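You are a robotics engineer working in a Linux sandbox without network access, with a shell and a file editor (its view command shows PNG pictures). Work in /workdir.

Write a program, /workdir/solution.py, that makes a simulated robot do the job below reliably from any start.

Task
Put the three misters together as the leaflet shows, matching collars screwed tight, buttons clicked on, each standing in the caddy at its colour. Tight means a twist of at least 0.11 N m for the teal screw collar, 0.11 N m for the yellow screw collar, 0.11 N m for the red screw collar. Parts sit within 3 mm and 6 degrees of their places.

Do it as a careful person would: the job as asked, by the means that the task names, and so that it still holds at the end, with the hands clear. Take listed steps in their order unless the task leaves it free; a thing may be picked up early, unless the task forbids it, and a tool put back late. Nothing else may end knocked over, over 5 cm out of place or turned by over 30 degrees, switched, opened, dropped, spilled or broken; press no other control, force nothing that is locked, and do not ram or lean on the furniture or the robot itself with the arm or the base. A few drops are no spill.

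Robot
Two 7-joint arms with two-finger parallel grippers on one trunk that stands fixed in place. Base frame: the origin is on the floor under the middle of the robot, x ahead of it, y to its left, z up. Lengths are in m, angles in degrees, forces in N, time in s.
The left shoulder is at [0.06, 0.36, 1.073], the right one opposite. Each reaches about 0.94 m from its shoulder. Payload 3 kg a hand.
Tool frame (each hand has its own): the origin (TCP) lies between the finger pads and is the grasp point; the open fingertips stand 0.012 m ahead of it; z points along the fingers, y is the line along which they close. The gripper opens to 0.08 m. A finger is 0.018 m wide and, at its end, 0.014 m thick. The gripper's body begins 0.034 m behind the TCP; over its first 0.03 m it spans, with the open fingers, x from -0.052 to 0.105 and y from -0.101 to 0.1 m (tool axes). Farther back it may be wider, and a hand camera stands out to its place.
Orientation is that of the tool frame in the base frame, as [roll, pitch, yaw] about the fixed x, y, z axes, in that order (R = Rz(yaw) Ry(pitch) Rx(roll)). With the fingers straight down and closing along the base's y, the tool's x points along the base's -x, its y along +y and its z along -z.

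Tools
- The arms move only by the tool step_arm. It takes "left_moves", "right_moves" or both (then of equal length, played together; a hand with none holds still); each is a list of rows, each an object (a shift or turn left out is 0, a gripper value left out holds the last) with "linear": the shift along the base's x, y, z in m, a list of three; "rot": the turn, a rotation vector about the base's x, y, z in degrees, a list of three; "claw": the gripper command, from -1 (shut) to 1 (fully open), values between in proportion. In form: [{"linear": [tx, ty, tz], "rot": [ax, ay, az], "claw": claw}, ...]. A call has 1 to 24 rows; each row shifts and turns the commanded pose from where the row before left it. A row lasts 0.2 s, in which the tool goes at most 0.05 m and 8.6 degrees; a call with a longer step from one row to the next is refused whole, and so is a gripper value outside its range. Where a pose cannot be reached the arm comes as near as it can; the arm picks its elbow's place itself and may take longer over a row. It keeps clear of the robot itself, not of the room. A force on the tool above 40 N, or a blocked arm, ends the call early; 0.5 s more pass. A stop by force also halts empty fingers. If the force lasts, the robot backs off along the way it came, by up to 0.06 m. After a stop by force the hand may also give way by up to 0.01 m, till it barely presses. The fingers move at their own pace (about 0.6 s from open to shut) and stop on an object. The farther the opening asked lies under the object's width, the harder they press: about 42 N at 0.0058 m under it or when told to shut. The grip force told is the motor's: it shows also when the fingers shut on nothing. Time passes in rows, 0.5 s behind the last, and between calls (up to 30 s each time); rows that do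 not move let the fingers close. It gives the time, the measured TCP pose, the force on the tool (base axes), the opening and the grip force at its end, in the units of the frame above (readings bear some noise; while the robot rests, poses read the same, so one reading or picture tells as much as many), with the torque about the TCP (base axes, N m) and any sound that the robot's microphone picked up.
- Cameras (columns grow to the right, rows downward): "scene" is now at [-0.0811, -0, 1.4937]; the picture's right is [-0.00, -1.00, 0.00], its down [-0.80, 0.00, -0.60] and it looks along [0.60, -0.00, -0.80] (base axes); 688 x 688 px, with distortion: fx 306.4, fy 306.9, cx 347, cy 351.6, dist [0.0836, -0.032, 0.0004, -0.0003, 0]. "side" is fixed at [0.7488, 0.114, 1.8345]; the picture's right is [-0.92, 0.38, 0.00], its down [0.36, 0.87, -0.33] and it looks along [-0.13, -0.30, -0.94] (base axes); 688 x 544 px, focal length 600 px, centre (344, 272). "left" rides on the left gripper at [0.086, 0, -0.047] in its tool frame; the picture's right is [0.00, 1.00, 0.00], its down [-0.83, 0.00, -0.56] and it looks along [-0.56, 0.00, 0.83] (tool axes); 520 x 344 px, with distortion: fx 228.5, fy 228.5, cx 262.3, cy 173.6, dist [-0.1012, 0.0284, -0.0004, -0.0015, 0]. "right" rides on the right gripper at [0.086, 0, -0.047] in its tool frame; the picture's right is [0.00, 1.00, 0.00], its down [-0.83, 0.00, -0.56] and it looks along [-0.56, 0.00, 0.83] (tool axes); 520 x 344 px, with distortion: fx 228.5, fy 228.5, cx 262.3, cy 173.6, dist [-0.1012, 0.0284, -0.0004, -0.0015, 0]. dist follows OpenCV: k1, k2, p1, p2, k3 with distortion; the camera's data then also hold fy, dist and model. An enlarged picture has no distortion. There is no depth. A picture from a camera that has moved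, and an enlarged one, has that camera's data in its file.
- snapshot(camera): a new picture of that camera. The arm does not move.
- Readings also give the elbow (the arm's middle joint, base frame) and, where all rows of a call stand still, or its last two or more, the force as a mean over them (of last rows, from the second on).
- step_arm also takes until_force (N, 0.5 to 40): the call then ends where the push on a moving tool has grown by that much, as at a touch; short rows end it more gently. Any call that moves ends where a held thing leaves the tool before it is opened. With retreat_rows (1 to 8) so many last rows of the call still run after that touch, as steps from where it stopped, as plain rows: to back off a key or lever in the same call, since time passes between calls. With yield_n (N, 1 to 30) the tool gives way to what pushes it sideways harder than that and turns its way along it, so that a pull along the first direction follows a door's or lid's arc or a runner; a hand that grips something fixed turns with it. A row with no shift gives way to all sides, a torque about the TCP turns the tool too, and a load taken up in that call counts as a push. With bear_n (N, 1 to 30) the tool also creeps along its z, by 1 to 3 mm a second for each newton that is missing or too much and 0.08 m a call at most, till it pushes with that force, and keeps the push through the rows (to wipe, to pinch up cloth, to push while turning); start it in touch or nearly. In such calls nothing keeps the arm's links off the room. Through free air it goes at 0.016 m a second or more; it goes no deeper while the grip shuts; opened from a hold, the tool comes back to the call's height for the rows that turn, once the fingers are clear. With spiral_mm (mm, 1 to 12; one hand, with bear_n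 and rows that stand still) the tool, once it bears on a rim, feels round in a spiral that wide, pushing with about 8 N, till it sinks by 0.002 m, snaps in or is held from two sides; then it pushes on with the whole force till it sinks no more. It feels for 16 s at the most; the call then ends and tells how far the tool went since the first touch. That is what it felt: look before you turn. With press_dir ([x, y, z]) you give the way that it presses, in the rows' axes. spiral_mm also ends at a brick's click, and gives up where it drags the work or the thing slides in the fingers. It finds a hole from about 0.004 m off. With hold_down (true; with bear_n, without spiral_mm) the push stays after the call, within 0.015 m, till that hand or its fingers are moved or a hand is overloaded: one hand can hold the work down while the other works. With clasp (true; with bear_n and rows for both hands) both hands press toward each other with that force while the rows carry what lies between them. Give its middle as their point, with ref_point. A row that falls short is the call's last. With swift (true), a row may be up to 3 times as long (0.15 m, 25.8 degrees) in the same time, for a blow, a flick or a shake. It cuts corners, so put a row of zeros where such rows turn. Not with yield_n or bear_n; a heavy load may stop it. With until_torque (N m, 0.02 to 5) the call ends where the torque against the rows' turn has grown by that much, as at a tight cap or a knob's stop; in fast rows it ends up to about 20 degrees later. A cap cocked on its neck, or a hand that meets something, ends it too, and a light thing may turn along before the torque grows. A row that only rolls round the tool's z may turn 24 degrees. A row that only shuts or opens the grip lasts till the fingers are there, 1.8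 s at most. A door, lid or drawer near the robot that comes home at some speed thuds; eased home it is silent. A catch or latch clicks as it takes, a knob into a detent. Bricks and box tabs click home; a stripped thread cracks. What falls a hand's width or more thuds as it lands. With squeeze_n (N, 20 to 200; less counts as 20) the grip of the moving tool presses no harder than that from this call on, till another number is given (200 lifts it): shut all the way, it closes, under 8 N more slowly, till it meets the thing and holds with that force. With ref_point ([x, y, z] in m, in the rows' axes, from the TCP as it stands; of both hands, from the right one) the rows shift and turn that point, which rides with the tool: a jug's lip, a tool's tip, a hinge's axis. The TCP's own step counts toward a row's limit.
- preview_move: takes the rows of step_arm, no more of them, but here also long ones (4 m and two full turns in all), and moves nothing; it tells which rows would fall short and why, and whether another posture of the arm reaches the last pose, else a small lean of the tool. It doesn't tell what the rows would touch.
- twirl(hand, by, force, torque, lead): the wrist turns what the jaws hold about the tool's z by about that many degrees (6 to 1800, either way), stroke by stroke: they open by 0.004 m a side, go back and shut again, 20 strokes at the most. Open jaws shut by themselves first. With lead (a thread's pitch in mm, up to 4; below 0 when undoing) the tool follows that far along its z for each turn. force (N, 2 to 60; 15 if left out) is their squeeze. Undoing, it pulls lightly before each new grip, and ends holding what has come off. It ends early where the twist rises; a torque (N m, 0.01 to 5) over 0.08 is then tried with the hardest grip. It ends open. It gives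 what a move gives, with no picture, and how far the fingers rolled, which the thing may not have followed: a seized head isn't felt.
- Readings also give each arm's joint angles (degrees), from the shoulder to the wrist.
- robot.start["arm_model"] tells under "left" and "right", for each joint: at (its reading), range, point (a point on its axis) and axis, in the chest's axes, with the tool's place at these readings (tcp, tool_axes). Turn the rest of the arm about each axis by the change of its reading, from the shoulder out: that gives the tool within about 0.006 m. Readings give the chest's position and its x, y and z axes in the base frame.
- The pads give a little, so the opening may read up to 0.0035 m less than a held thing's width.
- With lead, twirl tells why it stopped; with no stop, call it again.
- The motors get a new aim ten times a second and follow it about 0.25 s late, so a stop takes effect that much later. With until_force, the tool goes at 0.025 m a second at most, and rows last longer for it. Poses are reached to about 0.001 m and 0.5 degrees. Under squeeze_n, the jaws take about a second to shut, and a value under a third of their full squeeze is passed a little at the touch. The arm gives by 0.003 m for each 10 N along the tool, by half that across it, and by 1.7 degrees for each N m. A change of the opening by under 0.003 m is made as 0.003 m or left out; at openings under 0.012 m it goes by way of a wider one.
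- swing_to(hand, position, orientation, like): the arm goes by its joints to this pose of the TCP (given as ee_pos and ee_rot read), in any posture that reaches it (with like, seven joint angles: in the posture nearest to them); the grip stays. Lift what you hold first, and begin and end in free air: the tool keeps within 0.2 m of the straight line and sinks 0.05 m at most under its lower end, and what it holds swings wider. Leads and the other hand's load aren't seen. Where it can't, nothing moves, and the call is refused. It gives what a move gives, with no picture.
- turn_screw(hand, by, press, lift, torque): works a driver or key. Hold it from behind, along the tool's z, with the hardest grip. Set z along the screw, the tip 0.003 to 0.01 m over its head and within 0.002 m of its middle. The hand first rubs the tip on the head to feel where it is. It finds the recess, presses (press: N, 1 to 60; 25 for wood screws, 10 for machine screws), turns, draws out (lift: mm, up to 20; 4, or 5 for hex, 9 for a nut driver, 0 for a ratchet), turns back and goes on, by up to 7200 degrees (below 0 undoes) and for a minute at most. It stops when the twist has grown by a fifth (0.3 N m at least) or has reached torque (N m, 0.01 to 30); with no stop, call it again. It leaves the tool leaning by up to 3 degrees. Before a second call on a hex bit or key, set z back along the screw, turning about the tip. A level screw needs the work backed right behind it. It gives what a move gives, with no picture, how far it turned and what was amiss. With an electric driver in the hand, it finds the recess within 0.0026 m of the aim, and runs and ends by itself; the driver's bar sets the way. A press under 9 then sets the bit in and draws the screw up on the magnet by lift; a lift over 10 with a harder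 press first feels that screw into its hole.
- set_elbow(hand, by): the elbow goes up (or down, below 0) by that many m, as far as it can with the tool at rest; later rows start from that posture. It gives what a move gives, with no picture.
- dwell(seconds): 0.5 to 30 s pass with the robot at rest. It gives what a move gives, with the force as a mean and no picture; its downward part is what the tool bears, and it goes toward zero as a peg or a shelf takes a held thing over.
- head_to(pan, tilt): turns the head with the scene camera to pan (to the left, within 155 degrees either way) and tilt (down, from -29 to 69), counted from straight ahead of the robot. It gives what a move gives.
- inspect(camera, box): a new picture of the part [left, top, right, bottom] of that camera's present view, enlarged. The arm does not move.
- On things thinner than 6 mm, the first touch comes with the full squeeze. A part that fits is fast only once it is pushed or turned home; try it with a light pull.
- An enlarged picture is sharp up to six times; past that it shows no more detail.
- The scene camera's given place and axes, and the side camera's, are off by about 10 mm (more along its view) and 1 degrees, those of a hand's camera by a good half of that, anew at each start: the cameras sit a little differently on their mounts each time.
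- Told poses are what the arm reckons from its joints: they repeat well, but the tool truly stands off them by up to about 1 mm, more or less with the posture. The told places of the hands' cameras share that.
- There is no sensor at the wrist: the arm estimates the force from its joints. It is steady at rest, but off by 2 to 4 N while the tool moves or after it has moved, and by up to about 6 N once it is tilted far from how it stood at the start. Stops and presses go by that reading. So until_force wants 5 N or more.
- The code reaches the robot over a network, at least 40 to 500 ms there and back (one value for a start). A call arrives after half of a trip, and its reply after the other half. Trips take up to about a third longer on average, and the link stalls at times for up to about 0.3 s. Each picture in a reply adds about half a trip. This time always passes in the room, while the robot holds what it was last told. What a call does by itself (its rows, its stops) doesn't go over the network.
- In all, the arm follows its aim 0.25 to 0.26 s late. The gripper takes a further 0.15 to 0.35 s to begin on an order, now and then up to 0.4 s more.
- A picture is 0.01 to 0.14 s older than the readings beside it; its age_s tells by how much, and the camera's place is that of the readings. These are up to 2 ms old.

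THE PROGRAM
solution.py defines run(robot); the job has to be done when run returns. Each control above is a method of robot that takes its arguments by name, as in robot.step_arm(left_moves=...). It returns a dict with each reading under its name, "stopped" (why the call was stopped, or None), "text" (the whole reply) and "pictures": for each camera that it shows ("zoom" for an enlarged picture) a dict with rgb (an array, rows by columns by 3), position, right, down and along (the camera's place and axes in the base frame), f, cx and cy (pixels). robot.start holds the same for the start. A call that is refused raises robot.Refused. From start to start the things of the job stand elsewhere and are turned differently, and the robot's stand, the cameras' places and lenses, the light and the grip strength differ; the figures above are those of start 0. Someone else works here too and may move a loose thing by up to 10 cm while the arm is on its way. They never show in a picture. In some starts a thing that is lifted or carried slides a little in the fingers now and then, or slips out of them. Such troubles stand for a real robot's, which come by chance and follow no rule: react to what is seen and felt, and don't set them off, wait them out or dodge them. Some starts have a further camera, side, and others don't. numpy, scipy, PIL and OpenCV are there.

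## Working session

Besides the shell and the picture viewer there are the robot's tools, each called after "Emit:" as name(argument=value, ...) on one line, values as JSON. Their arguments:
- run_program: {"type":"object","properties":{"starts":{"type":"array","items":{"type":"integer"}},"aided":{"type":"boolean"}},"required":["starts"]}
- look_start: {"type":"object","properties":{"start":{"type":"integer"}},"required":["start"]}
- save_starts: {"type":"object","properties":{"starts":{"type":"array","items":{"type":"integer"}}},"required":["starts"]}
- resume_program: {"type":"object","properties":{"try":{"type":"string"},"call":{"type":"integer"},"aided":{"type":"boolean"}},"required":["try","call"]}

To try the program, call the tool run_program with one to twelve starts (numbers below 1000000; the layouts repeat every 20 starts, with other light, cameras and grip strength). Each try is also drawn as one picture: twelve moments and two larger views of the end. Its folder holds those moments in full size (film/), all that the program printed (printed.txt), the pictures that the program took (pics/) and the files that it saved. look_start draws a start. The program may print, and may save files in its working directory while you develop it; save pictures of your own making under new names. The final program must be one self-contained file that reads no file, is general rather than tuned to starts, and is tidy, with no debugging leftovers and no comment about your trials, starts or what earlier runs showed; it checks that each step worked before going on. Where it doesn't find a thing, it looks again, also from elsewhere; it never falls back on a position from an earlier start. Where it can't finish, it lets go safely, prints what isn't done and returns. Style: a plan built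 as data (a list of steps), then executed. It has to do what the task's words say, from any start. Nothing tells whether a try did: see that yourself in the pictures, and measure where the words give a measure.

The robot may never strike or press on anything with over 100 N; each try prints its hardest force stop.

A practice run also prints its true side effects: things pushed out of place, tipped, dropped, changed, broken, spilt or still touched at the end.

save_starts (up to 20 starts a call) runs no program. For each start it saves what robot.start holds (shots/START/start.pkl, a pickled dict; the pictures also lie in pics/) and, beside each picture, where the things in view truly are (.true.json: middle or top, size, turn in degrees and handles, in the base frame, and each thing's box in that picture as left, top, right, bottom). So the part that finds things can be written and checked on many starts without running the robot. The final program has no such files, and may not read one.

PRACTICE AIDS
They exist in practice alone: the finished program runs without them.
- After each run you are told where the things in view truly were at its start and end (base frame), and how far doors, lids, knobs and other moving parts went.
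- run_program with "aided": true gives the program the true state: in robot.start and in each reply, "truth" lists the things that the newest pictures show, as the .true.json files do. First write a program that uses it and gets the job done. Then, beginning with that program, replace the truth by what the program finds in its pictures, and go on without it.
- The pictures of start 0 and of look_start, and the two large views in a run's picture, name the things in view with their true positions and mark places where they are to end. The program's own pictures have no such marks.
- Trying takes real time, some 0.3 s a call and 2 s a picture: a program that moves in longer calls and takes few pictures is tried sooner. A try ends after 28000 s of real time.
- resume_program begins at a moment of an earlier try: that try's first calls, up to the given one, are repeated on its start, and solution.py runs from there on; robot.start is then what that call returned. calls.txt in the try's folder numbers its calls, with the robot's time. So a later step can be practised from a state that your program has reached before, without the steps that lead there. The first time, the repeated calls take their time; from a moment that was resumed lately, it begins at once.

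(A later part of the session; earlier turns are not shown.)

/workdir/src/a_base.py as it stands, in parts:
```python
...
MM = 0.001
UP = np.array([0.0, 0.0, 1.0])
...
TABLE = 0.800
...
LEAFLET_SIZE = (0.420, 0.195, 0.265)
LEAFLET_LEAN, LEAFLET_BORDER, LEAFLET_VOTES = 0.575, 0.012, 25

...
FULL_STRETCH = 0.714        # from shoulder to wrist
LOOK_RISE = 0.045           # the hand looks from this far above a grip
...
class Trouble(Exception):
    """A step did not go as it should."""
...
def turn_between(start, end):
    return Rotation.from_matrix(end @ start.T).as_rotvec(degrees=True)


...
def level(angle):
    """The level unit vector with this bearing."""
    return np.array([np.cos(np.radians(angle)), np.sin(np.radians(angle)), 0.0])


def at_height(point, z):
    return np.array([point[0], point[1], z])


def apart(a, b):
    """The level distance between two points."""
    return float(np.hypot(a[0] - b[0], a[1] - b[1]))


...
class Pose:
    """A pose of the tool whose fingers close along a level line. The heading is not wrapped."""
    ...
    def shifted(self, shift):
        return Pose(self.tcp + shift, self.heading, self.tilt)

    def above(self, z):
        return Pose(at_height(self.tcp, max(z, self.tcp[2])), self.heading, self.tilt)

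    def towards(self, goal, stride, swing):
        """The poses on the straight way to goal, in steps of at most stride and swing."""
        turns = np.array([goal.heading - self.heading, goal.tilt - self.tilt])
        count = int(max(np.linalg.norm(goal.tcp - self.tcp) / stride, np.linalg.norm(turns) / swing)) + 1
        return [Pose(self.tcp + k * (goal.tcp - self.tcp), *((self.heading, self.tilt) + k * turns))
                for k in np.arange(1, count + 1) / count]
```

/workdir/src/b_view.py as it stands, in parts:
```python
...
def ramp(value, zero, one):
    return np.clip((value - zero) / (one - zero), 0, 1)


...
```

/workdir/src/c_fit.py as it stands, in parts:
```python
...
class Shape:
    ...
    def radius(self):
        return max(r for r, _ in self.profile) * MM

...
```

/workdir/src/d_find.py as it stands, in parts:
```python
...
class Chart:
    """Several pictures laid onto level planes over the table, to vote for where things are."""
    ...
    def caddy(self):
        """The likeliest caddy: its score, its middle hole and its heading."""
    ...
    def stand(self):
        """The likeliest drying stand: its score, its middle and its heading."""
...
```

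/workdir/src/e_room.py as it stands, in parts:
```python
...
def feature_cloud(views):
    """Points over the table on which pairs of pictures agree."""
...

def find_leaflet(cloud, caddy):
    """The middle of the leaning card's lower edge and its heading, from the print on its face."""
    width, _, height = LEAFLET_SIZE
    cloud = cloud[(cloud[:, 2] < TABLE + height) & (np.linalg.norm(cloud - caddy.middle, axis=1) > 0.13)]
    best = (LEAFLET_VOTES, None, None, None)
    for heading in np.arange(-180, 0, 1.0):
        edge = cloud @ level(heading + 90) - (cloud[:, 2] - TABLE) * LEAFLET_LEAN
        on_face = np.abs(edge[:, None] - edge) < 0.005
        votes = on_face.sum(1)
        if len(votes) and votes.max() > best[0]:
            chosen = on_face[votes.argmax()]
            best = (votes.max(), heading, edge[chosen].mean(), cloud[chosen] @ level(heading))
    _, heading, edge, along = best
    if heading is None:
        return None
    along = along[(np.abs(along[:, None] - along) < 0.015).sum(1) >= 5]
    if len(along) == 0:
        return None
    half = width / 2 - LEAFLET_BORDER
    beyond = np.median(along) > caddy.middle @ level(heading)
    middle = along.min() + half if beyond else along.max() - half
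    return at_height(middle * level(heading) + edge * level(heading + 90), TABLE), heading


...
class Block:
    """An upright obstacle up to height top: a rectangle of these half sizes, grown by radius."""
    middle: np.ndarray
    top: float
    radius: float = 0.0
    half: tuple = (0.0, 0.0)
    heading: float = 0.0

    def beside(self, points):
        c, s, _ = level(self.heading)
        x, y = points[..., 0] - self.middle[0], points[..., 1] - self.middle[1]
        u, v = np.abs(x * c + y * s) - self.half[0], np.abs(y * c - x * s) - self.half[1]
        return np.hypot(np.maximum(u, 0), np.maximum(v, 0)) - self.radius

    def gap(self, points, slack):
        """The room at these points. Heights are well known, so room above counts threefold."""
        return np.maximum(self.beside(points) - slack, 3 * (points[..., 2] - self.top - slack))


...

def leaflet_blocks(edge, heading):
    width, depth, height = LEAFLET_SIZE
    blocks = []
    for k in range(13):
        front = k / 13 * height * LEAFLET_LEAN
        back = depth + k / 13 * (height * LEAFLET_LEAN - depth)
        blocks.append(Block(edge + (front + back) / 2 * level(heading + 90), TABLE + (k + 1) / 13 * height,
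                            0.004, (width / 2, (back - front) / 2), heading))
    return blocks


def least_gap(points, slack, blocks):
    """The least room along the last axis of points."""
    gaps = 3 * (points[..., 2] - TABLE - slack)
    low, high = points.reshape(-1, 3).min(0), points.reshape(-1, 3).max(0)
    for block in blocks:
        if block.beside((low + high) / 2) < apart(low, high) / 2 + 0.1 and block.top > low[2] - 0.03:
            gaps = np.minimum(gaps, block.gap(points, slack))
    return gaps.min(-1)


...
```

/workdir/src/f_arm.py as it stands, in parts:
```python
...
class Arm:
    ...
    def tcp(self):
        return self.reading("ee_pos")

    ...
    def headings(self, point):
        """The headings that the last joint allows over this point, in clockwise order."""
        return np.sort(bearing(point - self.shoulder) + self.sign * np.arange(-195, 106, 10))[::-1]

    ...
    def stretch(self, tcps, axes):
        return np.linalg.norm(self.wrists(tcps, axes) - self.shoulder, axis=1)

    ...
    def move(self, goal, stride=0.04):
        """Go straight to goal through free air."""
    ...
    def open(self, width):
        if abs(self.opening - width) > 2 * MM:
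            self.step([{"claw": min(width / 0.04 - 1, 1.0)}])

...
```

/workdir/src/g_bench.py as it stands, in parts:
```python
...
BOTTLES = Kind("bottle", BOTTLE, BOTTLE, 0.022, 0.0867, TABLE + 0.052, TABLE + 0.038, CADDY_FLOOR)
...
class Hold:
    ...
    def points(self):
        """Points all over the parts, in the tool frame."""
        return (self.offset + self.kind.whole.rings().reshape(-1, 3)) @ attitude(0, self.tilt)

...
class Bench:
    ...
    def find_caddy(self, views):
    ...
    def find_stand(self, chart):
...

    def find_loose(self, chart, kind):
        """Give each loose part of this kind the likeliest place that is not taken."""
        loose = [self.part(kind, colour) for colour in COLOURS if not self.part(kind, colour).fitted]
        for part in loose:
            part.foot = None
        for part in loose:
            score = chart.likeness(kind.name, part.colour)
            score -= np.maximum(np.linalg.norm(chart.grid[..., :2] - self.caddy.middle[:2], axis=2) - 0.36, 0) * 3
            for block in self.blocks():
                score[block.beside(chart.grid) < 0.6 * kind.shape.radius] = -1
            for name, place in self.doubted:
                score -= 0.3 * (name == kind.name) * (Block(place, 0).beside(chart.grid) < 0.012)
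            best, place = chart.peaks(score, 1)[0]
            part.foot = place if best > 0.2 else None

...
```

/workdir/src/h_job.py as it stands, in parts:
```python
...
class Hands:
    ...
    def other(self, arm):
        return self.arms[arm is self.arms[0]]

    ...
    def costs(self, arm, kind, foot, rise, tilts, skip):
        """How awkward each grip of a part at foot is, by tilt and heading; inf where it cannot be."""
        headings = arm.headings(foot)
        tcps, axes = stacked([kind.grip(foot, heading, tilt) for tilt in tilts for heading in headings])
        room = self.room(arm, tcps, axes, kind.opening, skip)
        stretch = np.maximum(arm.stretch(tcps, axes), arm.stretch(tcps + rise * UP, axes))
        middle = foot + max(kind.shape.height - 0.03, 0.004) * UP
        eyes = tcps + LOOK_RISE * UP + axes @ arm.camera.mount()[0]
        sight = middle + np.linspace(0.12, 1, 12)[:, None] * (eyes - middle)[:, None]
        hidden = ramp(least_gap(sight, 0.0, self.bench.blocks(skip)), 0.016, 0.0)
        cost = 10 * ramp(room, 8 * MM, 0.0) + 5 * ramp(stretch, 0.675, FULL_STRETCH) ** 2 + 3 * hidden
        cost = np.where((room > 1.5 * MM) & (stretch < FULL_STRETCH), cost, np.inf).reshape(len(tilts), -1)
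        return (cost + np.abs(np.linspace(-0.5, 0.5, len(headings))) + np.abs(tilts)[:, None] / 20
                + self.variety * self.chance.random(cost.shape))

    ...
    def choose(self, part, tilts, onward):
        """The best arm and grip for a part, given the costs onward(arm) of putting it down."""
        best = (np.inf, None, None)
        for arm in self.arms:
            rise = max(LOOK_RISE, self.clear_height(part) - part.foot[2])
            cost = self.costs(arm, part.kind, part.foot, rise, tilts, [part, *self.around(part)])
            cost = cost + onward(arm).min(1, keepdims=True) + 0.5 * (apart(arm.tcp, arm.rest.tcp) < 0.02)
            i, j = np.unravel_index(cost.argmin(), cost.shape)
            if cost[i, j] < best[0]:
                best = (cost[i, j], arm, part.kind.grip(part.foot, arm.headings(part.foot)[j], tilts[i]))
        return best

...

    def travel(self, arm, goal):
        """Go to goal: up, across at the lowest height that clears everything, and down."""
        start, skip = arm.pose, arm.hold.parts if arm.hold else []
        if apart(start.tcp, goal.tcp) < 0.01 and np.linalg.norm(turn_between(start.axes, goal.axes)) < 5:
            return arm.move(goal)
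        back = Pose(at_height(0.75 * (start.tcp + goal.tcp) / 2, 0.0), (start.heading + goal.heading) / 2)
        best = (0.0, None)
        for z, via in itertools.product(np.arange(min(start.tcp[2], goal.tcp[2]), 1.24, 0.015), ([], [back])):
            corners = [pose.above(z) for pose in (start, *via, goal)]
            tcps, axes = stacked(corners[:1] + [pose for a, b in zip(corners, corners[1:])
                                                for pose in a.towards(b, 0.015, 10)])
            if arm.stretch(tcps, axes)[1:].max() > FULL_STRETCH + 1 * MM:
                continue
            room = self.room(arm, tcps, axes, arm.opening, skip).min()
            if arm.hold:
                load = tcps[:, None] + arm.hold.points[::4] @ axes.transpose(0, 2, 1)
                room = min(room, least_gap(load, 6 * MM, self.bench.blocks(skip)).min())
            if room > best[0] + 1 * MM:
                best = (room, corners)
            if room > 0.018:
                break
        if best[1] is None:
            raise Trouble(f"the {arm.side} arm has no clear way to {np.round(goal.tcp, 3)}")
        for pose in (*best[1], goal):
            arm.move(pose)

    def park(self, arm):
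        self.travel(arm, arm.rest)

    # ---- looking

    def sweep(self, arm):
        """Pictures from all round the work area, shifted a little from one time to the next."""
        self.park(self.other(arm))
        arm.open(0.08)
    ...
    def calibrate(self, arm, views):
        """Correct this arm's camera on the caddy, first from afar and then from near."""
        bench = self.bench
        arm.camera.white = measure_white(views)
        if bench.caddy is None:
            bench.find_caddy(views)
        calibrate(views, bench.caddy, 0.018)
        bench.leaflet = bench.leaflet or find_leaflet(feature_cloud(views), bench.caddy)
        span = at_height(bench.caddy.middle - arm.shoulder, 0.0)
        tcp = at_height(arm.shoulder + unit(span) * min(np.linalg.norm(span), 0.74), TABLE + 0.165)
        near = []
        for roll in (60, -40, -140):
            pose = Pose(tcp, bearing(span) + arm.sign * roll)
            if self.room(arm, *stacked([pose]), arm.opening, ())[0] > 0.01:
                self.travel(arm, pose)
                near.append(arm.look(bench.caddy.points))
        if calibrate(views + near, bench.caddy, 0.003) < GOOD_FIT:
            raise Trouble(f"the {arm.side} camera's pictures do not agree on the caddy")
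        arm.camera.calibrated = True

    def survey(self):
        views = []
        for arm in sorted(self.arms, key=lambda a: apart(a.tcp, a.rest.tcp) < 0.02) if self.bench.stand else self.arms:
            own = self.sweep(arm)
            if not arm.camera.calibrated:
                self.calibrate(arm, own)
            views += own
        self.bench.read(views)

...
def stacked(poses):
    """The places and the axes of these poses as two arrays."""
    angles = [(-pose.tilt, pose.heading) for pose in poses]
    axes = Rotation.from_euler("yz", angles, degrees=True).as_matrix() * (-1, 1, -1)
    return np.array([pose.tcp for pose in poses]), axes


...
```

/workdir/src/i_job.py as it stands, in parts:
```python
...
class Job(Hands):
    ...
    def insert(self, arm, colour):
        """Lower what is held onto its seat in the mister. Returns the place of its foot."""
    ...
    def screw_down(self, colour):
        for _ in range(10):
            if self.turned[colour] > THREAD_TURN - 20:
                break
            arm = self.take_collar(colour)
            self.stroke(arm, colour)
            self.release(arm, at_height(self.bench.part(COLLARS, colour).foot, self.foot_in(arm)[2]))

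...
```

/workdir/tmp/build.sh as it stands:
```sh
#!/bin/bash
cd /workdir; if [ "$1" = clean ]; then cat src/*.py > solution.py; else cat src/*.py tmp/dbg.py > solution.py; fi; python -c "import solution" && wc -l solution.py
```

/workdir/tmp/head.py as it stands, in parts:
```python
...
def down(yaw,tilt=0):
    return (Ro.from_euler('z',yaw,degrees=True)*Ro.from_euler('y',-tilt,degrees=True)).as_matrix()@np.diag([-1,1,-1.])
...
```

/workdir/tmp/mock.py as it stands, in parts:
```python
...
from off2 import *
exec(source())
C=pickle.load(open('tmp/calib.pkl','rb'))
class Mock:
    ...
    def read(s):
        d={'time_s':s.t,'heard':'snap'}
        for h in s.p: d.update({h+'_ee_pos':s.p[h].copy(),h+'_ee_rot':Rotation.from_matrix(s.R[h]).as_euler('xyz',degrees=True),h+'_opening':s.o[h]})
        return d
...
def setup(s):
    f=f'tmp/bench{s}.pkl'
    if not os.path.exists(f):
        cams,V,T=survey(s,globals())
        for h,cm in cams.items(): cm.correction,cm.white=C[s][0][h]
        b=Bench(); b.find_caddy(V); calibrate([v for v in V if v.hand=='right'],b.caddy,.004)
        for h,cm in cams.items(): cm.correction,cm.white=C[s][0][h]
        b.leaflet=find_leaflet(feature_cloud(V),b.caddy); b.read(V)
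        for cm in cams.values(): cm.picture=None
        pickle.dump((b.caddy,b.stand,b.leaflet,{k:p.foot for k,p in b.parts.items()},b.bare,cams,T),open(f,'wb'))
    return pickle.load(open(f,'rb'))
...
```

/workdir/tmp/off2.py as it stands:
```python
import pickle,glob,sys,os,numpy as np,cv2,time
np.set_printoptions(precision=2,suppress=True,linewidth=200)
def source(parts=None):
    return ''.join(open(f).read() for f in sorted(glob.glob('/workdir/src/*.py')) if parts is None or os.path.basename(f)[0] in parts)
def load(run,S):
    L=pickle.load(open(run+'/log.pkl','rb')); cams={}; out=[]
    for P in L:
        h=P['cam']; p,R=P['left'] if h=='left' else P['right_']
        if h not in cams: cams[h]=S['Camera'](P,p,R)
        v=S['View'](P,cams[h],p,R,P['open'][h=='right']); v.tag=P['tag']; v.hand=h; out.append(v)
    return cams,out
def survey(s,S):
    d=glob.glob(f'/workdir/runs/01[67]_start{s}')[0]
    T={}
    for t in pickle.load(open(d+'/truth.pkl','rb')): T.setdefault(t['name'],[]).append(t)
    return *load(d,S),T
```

View /workdir/tmp/a.png

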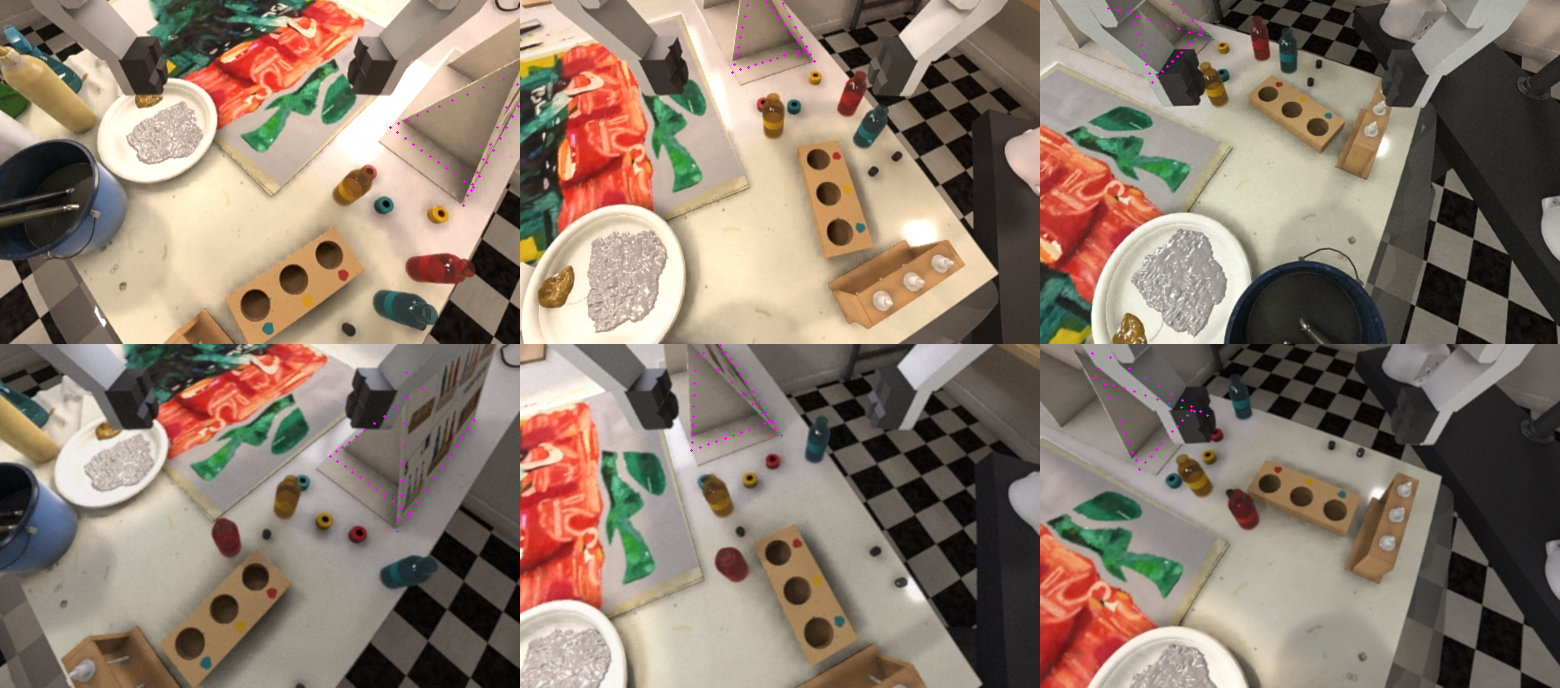

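```bash
cd /workdir && python - <<'E'
def sub(f,a,b,n=1):
    s=open(f).read(); assert a in s,(f,a); open(f,'w').write(s.replace(a,b) if n==0 else s.replace(a,b,n))
def cut(f,a,b,new):
    s=open(f).read(); i=s.index(a); j=s.index(b,i); open(f,'w').write(s[:i]+new+s[j:])
open('tmp/ed.py','w').write('''def sub(f,a,b,n=1):
    f='/workdir/'+f; s=open(f).read(); assert a in s,(f,a); open(f,'w').write(s.replace(a,b) if n==0 else s.replace(a,b,n))
def cut(f,a,b,new):
    f='/workdir/'+f; s=open(f).read(); i=s.index(a); j=s.index(b,i) if b else len(s); open(f,'w').write(s[:i]+new+s[j:])
''')
cut('src/e_room.py','def find_leaflet','    best = (LEAF','''def find_leaflet(cloud, caddy, stand):
    """The middle of the leaning card's lower edge and its heading, from the print on its face."""
    width, _, height = LEAFLET_SIZE
    clear = np.minimum(Block(caddy, 0).beside(cloud), Block(stand, 0).beside(cloud)) > 0.11
    cloud = cloud[clear & (cloud[:, 2] < TABLE + height)]
''')
sub('src/e_room.py','''caddy.middle @ level(heading)
    middle = along.min() + half if beyond else along.max() - half''','''caddy @ level(heading)
    middle = np.percentile(along, 1) + half if beyond else np.percentile(along, 99) - half''')
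sub('src/e_room.py','''    """An upright obstacle up to height top: a rectangle of these half sizes, grown by radius."""''','''    """An obstacle between two heights: a rectangle of these half sizes, grown by radius."""''')
sub('src/e_room.py','''    heading: float = 0.0

    def beside''','''    heading: float = 0.0
    bottom: float = 0.0

    def beside''')
sub('src/e_room.py','''        return np.maximum(self.beside(points) - slack, 3 * (points[..., 2] - self.top - slack))''','''        aside = np.maximum(self.beside(points), self.bottom - points[..., 2])
        return np.maximum(aside - slack, 3 * (points[..., 2] - self.top - slack))''')
cut('src/e_room.py','def leaflet_blocks','def least_gap','''def leaflet_blocks(edge, heading):
    """The easel: its foot, its leaning board in slices, and the struts behind the board."""
    width, depth, height = LEAFLET_SIZE

    def piece(front, back, low, high, inset=0.0):
        return Block(edge + (front + back) / 2 * level(heading + 90), TABLE + high, 0.002,
                     (width / 2 - inset, (back - front) / 2), heading, TABLE + low)

    blocks = [piece(0, depth, 0, 2 * MM)]
    for low, high in itertools.pairwise(np.linspace(0, height, 13)):
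        blocks.append(piece(low * LEAFLET_LEAN, high * LEAFLET_LEAN, low - 0.012, high))
    for low, high in itertools.pairwise(np.linspace(0, 0.8 * height, 5)):
        blocks.append(piece(high * LEAFLET_LEAN, depth - 0.3 * low, 0, high, inset=0.05))
    return blocks


''')
sub('src/a_base.py','0.575, 0.012, 25','0.575, 0.014, 25')
cut('src/a_base.py','    def above(','    def towards','''    def above(self, z, slanting=False):
        """This pose raised to at least height z, straight up or backwards along the fingers."""
        way = self.axes[:, 2] if slanting else UP
        return self.shifted(max(z - self.tcp[2], 0.0) * way / way[2])

''')
cut('src/h_job.py','    def travel(','    def park','''    def travel(self, arm, goal):
        """Go to goal: up, across at the lowest height that clears everything, and down."""
        start = arm.pose
        if apart(start.tcp, goal.tcp) < 0.01 and np.linalg.norm(turn_between(start.axes, goal.axes)) < 5:
            return arm.move(goal)
        detour = Pose(at_height(0.75 * (start.tcp + goal.tcp) / 2, 0.0), (start.heading + goal.heading) / 2)
        heights = np.arange(min(start.tcp[2], goal.tcp[2]), 1.24, 0.015)
        most, best = 0.008, None
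        for z, slanting, via in itertools.product(heights, (False, True), ([], [detour])):
            corners = [start, *(pose.above(z, slanting) for pose in (start, *via, goal)), goal]
            room = self.room_along(arm, corners)
            if room > most + 1 * MM:
                most, best = room, corners
            if room > 0.018:
                break
        if best is None:
            raise Trouble(f"the {arm.side} arm has no clear way to {np.round(goal.tcp, 3)}")
        for pose in best[1:]:
            arm.move(pose)

    def room_along(self, arm, corners):
        """The least room for hand and load on this way. Near its ends less is asked for."""
        tcps, axes = stacked([pose for a, b in itertools.pairwise(corners) for pose in a.towards(b, 0.015, 8)])
        to_end = np.minimum(*(np.linalg.norm(tcps - end.tcp, axis=1) for end in (corners[0], corners[-1])))
        if arm.stretch(tcps, axes)[to_end > 1 * MM].max(initial=0) > FULL_STRETCH + 3 * MM:
            return -np.inf
        skip = arm.hold.parts if arm.hold else []
        room = self.room(arm, tcps, axes, arm.opening, skip)
        if arm.hold:
            load = tcps[:, None] + arm.hold.points[::4] @ axes.transpose(0, 2, 1)
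            room = np.minimum(room, least_gap(load, 6 * MM, self.bench.blocks(skip)))
        return (room + 0.016 * ramp(to_end, 0.06, 0.0)).min()

''')
sub('src/h_job.py','''        room = self.room(arm, tcps, axes, kind.opening, skip)
        stretch''','''        room = np.minimum(*(self.room(arm, tcps + z * UP, axes, kind.opening, skip) for z in (0, LOOK_RISE)))
        stretch''')
cut('src/h_job.py','        if bench.caddy is None:','        span =','''        if bench.caddy is None:
            bench.find_caddy(views)
        calibrate(views, bench.caddy, 0.018)
        first = not self.other(arm).camera
        if first:
            bench.find_furniture(views)
''')
sub('src/h_job.py','''        arm.camera.calibrated = True
''','''        arm.camera.calibrated = True
        if first:
            bench.find_furniture(views)
''')
sub('src/h_job.py','''        for arm in sorted(self.arms, key=lambda a: apart(a.tcp, a.rest.tcp) < 0.02) if self.bench.stand else self.arms:
''','''        for arm in self.arms:
''')
sub('src/g_bench.py','''    def find_loose(''','''    def find_furniture(self, views):
        self.find_stand(Chart(views))
        self.leaflet = find_leaflet(feature_cloud(views), self.caddy.middle, self.stand[0])

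    def find_loose(''')
sub('tmp/mock.py',"b.leaflet=find_leaflet(feature_cloud(V),b.caddy); b.read(V)","b.find_furniture(V); t=T.get('mister leaflet',[None])[0] or ({'centre':[1.086,-.385,0],'yaw':-46} if s==8 else None)\n        if t: b.leaflet=(at_height(t['centre'],TABLE)-.0985*level(t['yaw']+90),t['yaw'])\n        b.read(V)")
sub('tmp/mock.py',"exec(source())","import warnings; warnings.simplefilter('ignore')\nexec(source())")
E
rm tmp/bench*.pkl; (timeout 560 python tmp/mock.py 0 1 2 3 4 5 6 7 8 9 > tmp/m1.txt 2>&1 &) ; timeout 560 python tmp/mock.py 10 11 12 13 14 15 16 17 18 19 > tmp/m2.txt 2>&1; sleep 15; cat tmp/m1.txt tmp/m2.txt | grep -v '^All three' | uniq | cut -c1-330
```

```text
== 0 [] (array([ 0.93, -0.31,  0.8 ]), -45.0) [([0.934, -0.308, 0.933], -45.0)] 825
start the teal collar on its thread: the right arm has no clear way to [0.57 0.12 0.97]
Traceback (most recent call last):
  File "<string>", line 1583, in attempt
  File "<string>", line 1436, in start_collar
  File "<string>", line 1394, in insert
  File "<string>", line 1147, in travel
Trouble: the right arm has no clear way to [0.57 0.12 0.97]

During handling of the above exception, another exception occurred:

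Traceback (most recent call last):
  File "/workdir/tmp/mock.py", line 63, in <module>
    run(m); print('  ',' '.join(OUT),'| %.0fs cpu, %.0fs robot'%(time.time()-t0,m.t),flush=True)
    ~~~^^^
  File "<string>", line 1594, in run
  File "<string>", line 1587, in attempt
  File "<string>", line 1546, in let_go
  File "<string>", line 1300, in put_down
  File "<string>", line 1147, in travel
Trouble: the right arm has no clear way to [ 0.46 -0.04  0.85]
== 10 [] (array([ 0.9, -0.4,  0.8]), np.float64(-44.0)) [] 897
   bo:0.0r0 bo:0.0r0 bo:0.0r0 pu:0.0r0 pu:0.0r0 pu:0.0r0 co:0.5r0 300r 300r 219r co:0.7r0 300r 300r 220r co:0.5r0 300r 300r 219r bu:0.0r0 bu:0.0r0 bu:0.0r0 | 13s cpu, 591s robot
== 11 [] (array([ 1.  , -0.32,  0.8 ]), np.float64(-40.0)) [] 819
   bo:0.1r0 bo:0.0r0 bo:0.1r0 pu:0.5l0 pu:0.0l0 pu:0.0l0 co:2.4r-7 300r-7 300r 219r co:0.7r0 300r 300r 219r co:3.6r14 190r14 300r 300r 30r bu:0.2r0 bu:0.1r0 bu:0.2r0 | 13s cpu, 624s robot
== 12 [] (array([0.51, 0.44, 0.8 ]), np.float64(-26.0)) [] 980
   bo:0.0r0 bo:0.0r0 bo:0.0r0 pu:0.0r0 pu:0.0r0 pu:0.0r0 co:0.5r0 299r 299r 220r co:0.5r0 299r 299r 220r co:0.5r0 299r 299r 220r bu:0.0r0 bu:0.0r0 bu:0.0r0 | 10s cpu, 577s robot
== 13 [] (array([ 0.91, -0.35,  0.8 ]), np.float64(-47.0)) [] 958
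start the teal collar on its thread: the right arm has no clear way to [ 0.74 -0.12  0.86]
   bo:0.0r0 bo:0.0r0 bo:0.0r0 pu:0.0r0 pu:0.0r0 pu:0.0r0 co:0.8r0 co:1.2r0 290r 300r 229r co:0.5r0 300r 300r 219r co:10.1r20 260r20 300r 259r bu:0.1r0 bu:0.0r0 bu:0.0r0 | 16s cpu, 604s robot
== 14 [] (array([ 0.95, -0.29,  0.8 ]), -47.0) [([0.954, -0.285, 0.933], -47.0)] 832
   bo:0.0r0 bo:1.2l7 bo:0.0l0 pu:0.0l0 pu:0.0l0 pu:0.0l0 co:infNone co!:6.6r-30 co:0.7r0 299r 299r 220r co:1.0r0 299r 299r 220r co:1.0l0 300l 300l 219l bu:0.6r0 bu:0.5r0 bu:1.8l7 | 17s cpu, 651s robot
== 15 [] (array([ 0.98, -0.39,  0.8 ]), np.float64(-48.0)) [] 854
   bo:0.0r0 bo:0.0r0 bo:0.0r0 pu:0.0r0 pu:0.0r0 pu:0.6r0 co:2.3r-14 299r-14 299r 220r co:0.5r0 299r 299r 220r co:11.1r20 150r20 299r 299r 70r bu:0.0r0 bu:0.0r0 bu:0.0r0 | 10s cpu, 607s robot
== 16 [] (array([ 0.88, -0.48,  0.8 ]), np.float64(-51.0)) [] 977
start the teal collar on its thread: the right arm has no clear way to [ 0.49 -0.03  0.96]
Traceback (most recent call last):
  File "<string>", line 1583, in attempt
  File "<string>", line 1436, in start_collar
  File "<string>", line 1394, in insert
  File "<string>", line 1147, in travel
Trouble: the right arm has no clear way to [ 0.49 -0.03  0.96]

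During handling of the above exception, another exception occurred:

Traceback (most recent call last):
  File "/workdir/tmp/mock.py", line 63, in <module>
    run(m); print('  ',' '.join(OUT),'| %.0fs cpu, %.0fs robot'%(time.time()-t0,m.t),flush=True)
    ~~~^^^
  File "<string>", line 1594, in run
  File "<string>", line 1587, in attempt
  File "<string>", line 1546, in let_go
  File "<string>", line 1300, in put_down
  File "<string>", line 1147, in travel
Trouble: the right arm has no clear way to [ 0.4  -0.2   0.84]
```

```bash
cd /workdir && python - <<'E'
import sys; sys.path.insert(0,'tmp')
from ed import *
cut('src/h_job.py','        detour = Pose(','        heights =','''        vias = [[]]
        for middle in np.outer((0.5, 0.4), at_height(start.tcp + goal.tcp, 0.0)):
            limits = np.sort(arm.headings(middle))[[0, -1]]
            vias.append([Pose(middle, np.clip(end.heading, *limits), end.tilt) for end in (start, goal)])
''')
sub('src/h_job.py','''for z, slanting, via in itertools.product(heights, (False, True), ([], [detour])):
            corners = [start, *(pose.above(z, slanting) for pose in (start, *via, goal)), goal]''','''for z, slanting, via in itertools.product(heights, (False, True), vias):
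            corners = [start, start.above(z, slanting), *(p.above(z) for p in via), goal.above(z, slanting), goal]''')
sub('tmp/mock.py',"else None)","else {'centre':[.866,-.485,0],'yaw':-45} if s==12 else None)")
E
rm tmp/bench12.pkl; (timeout 560 python tmp/mock.py 0 1 2 3 4 5 6 7 8 9 > tmp/m1.txt 2>&1 &) ; timeout 560 python tmp/mock.py 12 13 16 17 18 19 > tmp/m2.txt 2>&1; while pgrep -f mock.py >/dev/null; do sleep 2; done; cat tmp/m1.txt tmp/m2.txt | grep -v '^All three' | uniq | cut -c1-330
```

```text
== 0 [] (array([ 0.93, -0.31,  0.8 ]), -45.0) [([0.934, -0.308, 0.933], -45.0)] 825
start the teal collar on its thread: the right arm has no clear way to [0.57 0.12 0.97]
Traceback (most recent call last):
  File "<string>", line 1586, in attempt
  File "<string>", line 1439, in start_collar
  File "<string>", line 1397, in insert
  File "<string>", line 1150, in travel
Trouble: the right arm has no clear way to [0.57 0.12 0.97]

During handling of the above exception, another exception occurred:

Traceback (most recent call last):
  File "/workdir/tmp/mock.py", line 63, in <module>
    run(m); print('  ',' '.join(OUT),'| %.0fs cpu, %.0fs robot'%(time.time()-t0,m.t),flush=True)
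    ~~~^^^
  File "<string>", line 1597, in run
  File "<string>", line 1590, in attempt
  File "<string>", line 1549, in let_go
  File "<string>", line 1303, in put_down
  File "<string>", line 1150, in travel
Trouble: the right arm has no clear way to [ 0.46 -0.04  0.85]
== 12 [] (array([ 0.87, -0.49,  0.8 ]), -45) [] 980
start the teal collar on its thread: the right arm has no clear way to [ 0.5  -0.02  0.96]
start the red collar on its thread: the right arm has no clear way to [ 0.71 -0.23  0.86]
Not done: start the red collar on its thread
Not done: screw the red collar down
Not done: twist the red collar tight
Not done: click a button onto the red mister
   bo:0.0r0 bo:0.0r0 bo:0.0r0 pu:0.0r0 pu:0.0r0 pu:0.0r0 co:0.6r0 co:1.1r0 279r 299r 240r co:2.0r14 299r14 299r 220r co:0.5r0 co:0.9r0 co:1.6r7 co:1.2r0 bu:0.0r0 bu:0.0r0 | 36s cpu, 459s robot
== 13 [] (array([ 0.91, -0.35,  0.8 ]), np.float64(-47.0)) [] 958
start the teal collar on its thread: the right arm has no clear way to [ 0.74 -0.12  0.86]
   bo:0.0r0 bo:0.0r0 bo:0.0r0 pu:0.0r0 pu:0.0r0 pu:0.0r0 co:0.8r0 co:1.2r0 290r 300r 229r co:0.5r0 300r 299r 220r co:10.1r20 260r20 300r 259r bu:0.1r0 bu:0.0r0 bu:0.0r0 | 22s cpu, 623s robot
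== 16 [] (array([ 0.88, -0.48,  0.8 ]), np.float64(-51.0)) [] 977
start the teal collar on its thread: the right arm has no clear way to [ 0.49 -0.03  0.96]
Traceback (most recent call last):
  File "<string>", line 1586, in attempt
  File "<string>", line 1439, in start_collar
  File "<string>", line 1397, in insert
  File "<string>", line 1150, in travel
Trouble: the right arm has no clear way to [ 0.49 -0.03  0.96]

During handling of the above exception, another exception occurred:

Traceback (most recent call last):
  File "/workdir/tmp/mock.py", line 63, in <module>
    run(m); print('  ',' '.join(OUT),'| %.0fs cpu, %.0fs robot'%(time.time()-t0,m.t),flush=True)
    ~~~^^^
  File "<string>", line 1597, in run
  File "<string>", line 1590, in attempt
  File "<string>", line 1549, in let_go
  File "<string>", line 1303, in put_down
  File "<string>", line 1150, in travel
Trouble: the right arm has no clear way to [ 0.4  -0.2   0.84]
```

```bash
cd /workdir && python - <<'E'
import sys; sys.path.insert(0,'tmp')
from ed import *
cut('src/h_job.py','        vias = [[]]','            room = self.room_along','''        ends = [self.way_out(arm, end) for end in (start, goal)]
        vias = [[]]
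        for middle in np.outer((0.5, 0.4), at_height(start.tcp + goal.tcp, 0.0)):
            limits = np.sort(arm.headings(middle))[[0, -1]]
            vias.append([Pose(middle, np.clip(end.heading, *limits), end.tilt) for end in ends])
        most, best = 0.008, None
        for z, via in itertools.product(np.arange(min(start.tcp[2], goal.tcp[2]), 1.24, 0.015), vias):
            corners = [start, ends[0], *(pose.above(z) for pose in (ends[0], *via, ends[1])), ends[1], goal]
''')
sub('src/h_job.py','''    def room_along(''','''    def way_out(self, arm, end):
        """This pose, or one beside it, from which the hand is free to rise."""
        most, best = -np.inf, end
        for size, way in [(0, 0), *itertools.product((0.03, 0.06, 0.09), range(0, 360, 45))]:
            pose = end.shifted(size * level(way))
            room = self.room_along(arm, [end, pose, pose.above(TABLE + 0.22)])
            if room > most + 2 * MM:
                most, best = room, pose
            if room > 0.018:
                break
        return best

    def room_along(''')
cut('src/a_base.py','    def above(','    def towards','''    def above(self, z):
        return Pose(at_height(self.tcp, max(z, self.tcp[2])), self.heading, self.tilt)

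''')
sub('src/h_job.py','''        room = np.minimum(*(self.room(arm, tcps + z * UP, axes, kind.opening, skip) for z in (0, LOOK_RISE)))
''','''        low, looking, high = (self.room(arm, tcps + z * UP, axes, kind.opening, skip) for z in (0, LOOK_RISE, 0.11))
        room = np.minimum(low, looking)
''')
sub('src/h_job.py','''        cost = 10 * ramp(room, 8 * MM, 0.0) + 5 * ramp(stretch, 0.675, FULL_STRETCH) ** 2 + 3 * hidden
''','''        cost = (10 * ramp(room, 8 * MM, 0.0) + 1.5 * ramp(np.minimum(looking, high), 0.03, 0.0)
                + 5 * ramp(stretch, 0.675, FULL_STRETCH) ** 2 + 3 * hidden)
''')
E
(timeout 560 python tmp/mock.py 0 1 2 3 4 5 6 7 8 9 > tmp/m1.txt 2>&1 &) ; timeout 560 python tmp/mock.py 11 12 13 14 15 16 17 18 19 > tmp/m2.txt 2>&1; while pgrep -f mock.py >/dev/null; do sleep 2; done; cat tmp/m1.txt tmp/m2.txt | grep -v '^All three' | uniq | cut -c1-330
```

```text
== 0 [] (array([ 0.93, -0.31,  0.8 ]), -45.0) [([0.934, -0.308, 0.933], -45.0)] 825
   bo:0.0r0 bo:0.2r0 bo:0.0r0 pu:0.0r0 pu:0.0r0 pu:0.0r0 co:1.5r-7 300r-7 300r 219r co:1.2r7 300r7 300r 219r co:4.5r14 300r14 300r 219r bu:0.0r0 bu:0.8r0 bu:1.3r7 | 14s cpu, 634s robot
== 1 [] (array([ 0.94, -0.26,  0.8 ]), -43.0) [([0.939, -0.263, 0.933], -43.0)] 703
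   bo:0.0r0 bo:1.2l7 bo:0.0l0 pu:0.0l0 pu:0.0l0 pu:0.0l0 co:6.4r20 179r20 299r 299r 40r co:3.6l14 300l14 300l 219l co:0.9l0 300l 300l 219l bu:2.8l14 bu:1.2l0 bu:0.0l0 | 16s cpu, 661s robot
== 2 [] None [] 782
   bo:0.0r0 bo:0.0r0 bo:0.0r0 pu:0.0r0 pu:0.0r0 pu:0.0r0 co:0.6r0 300r 299r 220r co:0.5r0 299r 299r 220r co:0.5r0 299r 299r 220r bu:0.0r0 bu:1.3r7 bu:3.6r20 | 11s cpu, 589s robot
== 3 [('bottle', 'teal', 9), ('bottle', 'yellow', 9), ('collar', 'teal', 9), ('collar', 'yellow', 0.559), ('collar', 'red', 0.437)] (array([ 0.75, -0.25,  0.8 ]), np.float64(-49.0)) [] 858
stand the teal bottle in the caddy: the teal mister's bottle is not to be seen
stand the yellow bottle in the caddy: the yellow mister's bottle is not to be seen
stand the red bottle in the caddy: no hand can take the red mister's bottle to its place
Not done: stand the teal bottle in the caddy
Not done: stand the yellow bottle in the caddy
Not done: stand the red bottle in the caddy
Not done: put a pump into the teal bottle
Not done: put a pump into the yellow bottle
Not done: put a pump into the red bottle
Not done: start the teal collar on its thread
Not done: screw the teal collar down
Not done: twist the teal collar tight
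Not done: start the yellow collar on its thread
Not done: screw the yellow collar down
Not done: twist the yellow collar tight
Not done: start the red collar on its thread
Not done: screw the red collar down
Not done: twist the red collar tight
Not done: click a button onto the teal mister
Not done: click a button onto the yellow mister
Not done: click a button onto the red mister
   bo:infNone bo!:0.0r0 bo:infNone bo:infNone bo!:0.2r0 bo:infNone bo:infNone bo!:0.4r0 bo:infNone bo:infNone bo!:0.4r0 bo:infNone | 8s cpu, 82s robot
== 4 [] (array([ 1. , -0.3,  0.8]), np.float64(-44.0)) [] 871
   bo:0.0r0 bo:1.9r14 bo:0.5l0 pu:0.0l0 pu:0.0l0 pu:0.0l0 co:1.2r0 299r 299r 220r co:1.4r0 299r 299l 220l co:infNone co!:22.8r-50 co:1.1l0 299l 299l 220l bu:0.6l0 bu:0.0l0 bu:1.5l0 | 15s cpu, 671s robot
== 5 [] (array([ 0.95, -0.34,  0.8 ]), -40.0) [([0.953, -0.341, 0.933], -40.0)] 678
   bo:0.2r0 bo:0.0r0 bo:0.0r0 pu:0.0r0 pu:0.0r0 pu:0.0r0 co:1.4r0 300r 299r 220r co:1.7r7 299r7 300r 220r co:4.2r14 240r14 299r 279r bu:0.0r0 bu:0.0r0 bu:1.5r14 | 13s cpu, 625s robot
== 6 [('bottle', 'teal', 9), ('bottle', 'red', 9), ('collar', 'teal', 9), ('collar', 'red', 0.534), ('button', 'red', 9)] (array([ 0.81, -0.24,  0.8 ]), np.float64(-45.0)) [] 911
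stand the teal bottle in the caddy: the teal mister's bottle is not to be seen
stand the red bottle in the caddy: the red mister's bottle is not to be seen
Not done: stand the teal bottle in the caddy
Not done: stand the red bottle in the caddy
Not done: put a pump into the teal bottle
Not done: put a pump into the red bottle
Not done: start the teal collar on its thread
Not done: screw the teal collar down
Not done: twist the teal collar tight
Not done: start the red collar on its thread
Not done: screw the red collar down
Not done: twist the red collar tight
Not done: click a button onto the teal mister
Not done: click a button onto the red mister
   bo:0.1r0 pu:0.0r0 co:2.5r20 300r20 299r 220r bu:0.0r0 | 4s cpu, 220s robot
== 7 [] (array([ 0.93, -0.41,  0.8 ]), np.float64(-51.0)) [] 905
   bo:0.6r0 bo:0.0r0 bo:0.0r0 pu:0.0r0 pu:0.0r0 pu:0.0r0 co:2.3r7 300r7 300r 219r co:0.5r0 300r 299r 220r co:0.6r0 300r 300r 219r bu:0.8r0 bu:0.0r0 bu:0.0r0 | 13s cpu, 619s robot
== 8 [] (array([ 1.09, -0.39,  0.8 ]), -46) [] 779
   bo:3.4r20 bo:0.9r7 bo:1.6r14 pu:0.5l0 pu:0.1l0 pu:2.1l20 co:infNone co!:10.4r-40 co:0.8r0 299r 299r 220r co:3.5r14 149r14 300l 299l 70l co:5.2r14 79r14 79r14 79r14 79r14 79r14 79r14 79r14 80r14 80r14 80r14 30r14 bu:0.3r0 bu:1.0r7 bu:1.7r14 | 17s cpu, 751s robot
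== 9 [] (array([ 0.93, -0.36,  0.8 ]), np.float64(-47.0)) [] 906
   bo:0.0r0 bo:0.0r0 bo:0.0r0 pu:0.0r0 pu:0.0r0 pu:0.0r0 co:0.5r0 300r 299r 220r co:0.5r0 299r 299r 220r co:0.6r0 299r 299r 220r bu:0.0r0 bu:0.0r0 bu:1.6r14 | 14s cpu, 583s robot
== 11 [] (array([ 1.  , -0.32,  0.8 ]), np.float64(-40.0)) [] 819
   bo:0.1r0 bo:0.0r0 bo:0.1r0 pu:0.5l0 pu:0.0l0 pu:0.0l0 co:2.9r-7 300r-7 300r 219r co:0.8r0 300r 300r 219r co:4.7r14 190r14 300r 300r 30r bu:0.2r0 bu:0.1r0 bu:0.7r0 | 14s cpu, 645s robot
== 12 [] (array([ 0.87, -0.49,  0.8 ]), -45) [] 980
   bo:0.0r0 bo:0.0r0 bo:0.0r0 pu:0.0r0 pu:0.0r0 pu:0.0r0 co:0.7r0 300r 299r 219r co:2.9r14 300r14 299r 220r co:1.3r0 299r 299r 220r bu:0.1r0 bu:0.0r0 bu:0.0r0 | 15s cpu, 603s robot
== 13 [] (array([ 0.91, -0.35,  0.8 ]), np.float64(-47.0)) [] 958
   bo:0.0r0 bo:0.0r0 bo:0.0r0 pu:0.0r0 pu:0.0r0 pu:0.0r0 co:1.9r0 299r 299r 220r co:0.5r0 299r 299r 220r co:11.5r20 259r20 299r 260r bu:0.1r0 bu:0.0r0 bu:1.0r0 | 14s cpu, 626s robot
== 14 [] (array([ 0.95, -0.29,  0.8 ]), -47.0) [([0.954, -0.285, 0.933], -47.0)] 832
   bo:0.0r0 bo:1.2l7 bo:0.0l0 pu:0.0l0 pu:0.0l0 pu:0.0l0 co:infNone co!:8.2r-30 co:0.8r0 299r 299r 220r co:1.0r0 299r 299r 220r co:1.1l0 300l 299l 219l bu:1.2r0 bu:0.5r0 bu:1.8l7 | 21s cpu, 671s robot
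== 15 [] (array([ 0.98, -0.39,  0.8 ]), np.float64(-48.0)) [] 854
   bo:0.0r0 bo:0.0r0 bo:0.0r0 pu:0.0r0 pu:0.0r0 pu:0.6r0 co:2.8r-14 299r-14 299r 220r co:0.5r0 299r 299r 220r co:12.4r20 co!:4.7r-30 co:0.5r0 299r 299r 220r bu:0.0r0 bu:0.3r0 bu:0.0r0 | 17s cpu, 621s robot
== 16 [] (array([ 0.88, -0.48,  0.8 ]), np.float64(-51.0)) [] 977
   bo:0.0r0 bo:0.0r0 bo:0.0r0 pu:0.0r0 pu:0.0r0 pu:0.0r0 co:0.8r0 299r 299r 220r co:0.7r0 300r 299r 220r co:infNone co!:18.6r-50 co:0.5r0 299r 299r 220r bu:0.0r0 bu:0.8r0 bu:0.3r0 | 18s cpu, 615s robot
== 17 [] (array([ 0.97, -0.4 ,  0.8 ]), np.float64(-39.0)) [] 888
   bo:0.0r0 bo:0.0r0 bo:0.0r0 pu:0.0r0 pu:0.0r0 pu:0.0r0 co:2.7r7 300r7 300r 219r co:3.4r14 300r14 300r 219r co:0.5r0 300r 300r 219r bu:0.0r0 bu:0.0r0 bu:3.0r20 | 15s cpu, 615s robot
== 18 [] (array([ 0.91, -0.36,  0.8 ]), -44.0) [([0.909, -0.358, 0.933], -44.0)] 937
   bo:0.0r0 bo:0.0r0 bo:0.0r0 pu:0.0r0 pu:0.0r0 pu:0.0r0 co:2.3r7 300r7 300r 219r co:1.3r0 300r 300r 219r co:2.4r7 300r7 300r 219r bu:0.0r0 bu:1.3r0 bu:0.0r0 | 13s cpu, 634s robot
== 19 [] (array([ 0.95, -0.31,  0.8 ]), np.float64(-45.0)) [] 899
   bo:0.1r0 bo:0.9r7 bo:0.0r0 pu:0.0r0 pu:0.0r0 pu:0.0r0 co:5.9r20 170r20 299r 299r 50r co:0.6r0 299r 299r 220r co:infNone co!:10.0r-40 co:0.5r0 299r 299r 220r bu:0.0r0 bu:0.5r0 bu:0.8r0 | 15s cpu, 665s robot
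```

```bash
cd /workdir && python - <<'E'
import sys; sys.path.insert(0,'tmp')
from ed import *
cut('src/g_bench.py','    def find_furniture','    def find_loose','''    def find_tall_things(self, views):
        chart, self.leaflet = Chart(views), None
        self.find_stand(chart)
        self.find_loose(chart, BOTTLES)
        cloud = feature_cloud(views)
        unknown = np.min([block.beside(cloud) for block in self.blocks()], 0) > 0.012
        self.leaflet = find_leaflet(cloud[unknown], self.caddy.middle)

''')
sub('src/h_job.py','find_furniture','find_tall_things',0)
sub('tmp/mock.py','find_furniture(V)',"find_tall_things([v for v in V if v.hand=='right'])")
cut('src/e_room.py','def find_leaflet','    best = (LEAF','''def find_leaflet(cloud, caddy):
    """The middle of the leaning card's lower edge and its heading, from the print on its face."""
    width, _, height = LEAFLET_SIZE
    cloud = cloud[cloud[:, 2] < TABLE + height]
''')
sub('src/i_job.py','        for _ in range(10):\n            if self.turned','        for _ in range(16):\n            if self.turned')
E
rm tmp/bench3.pkl tmp/bench6.pkl; python tmp/mock.py 3 6 | cut -c1-250; tmp/build.sh
```

```text
== 3 [] None [] 881
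click a button onto the red mister: no hand can take the red mister's button to its place
click a button onto the red mister: no hand can take the red mister's button to its place
click a button onto the red mister: no hand can take the red mister's button to its place
click a button onto the red mister: no hand can take the red mister's button to its place
Not done: click a button onto the red mister
   bo:0.0r0 bo:0.0r0 bo:0.0r0 pu:0.0r0 pu:0.0r0 pu:0.0r0 co:0.6r0 300r 300r 220r co:0.5r0 300r 300r 219r co:0.5r0 300r 299r 220r bu:0.7r0 bu:0.0r0 bu:infNone bu!:infNone bu:infNone bu!:infNone bu:infNone bu!:infNone bu:infNone bu!:infNone | 18s cpu, 
== 6 [] (array([ 0.92, -0.35,  0.8 ]), np.float64(-44.0)) [] 957
All three misters are put together and stand in the caddy.
   bo:0.0r0 bo:0.0r0 bo:0.0r0 pu:0.0r0 pu:0.0r0 pu:0.0r0 co:3.0r14 300r14 300r 219r co:0.6r0 300r 300r 219r co:11.6r20 250r20 300r 269r bu:0.0r0 bu:0.3r0 bu:0.0r0 | 12s cpu, 625s robot
1706 solution.py
```

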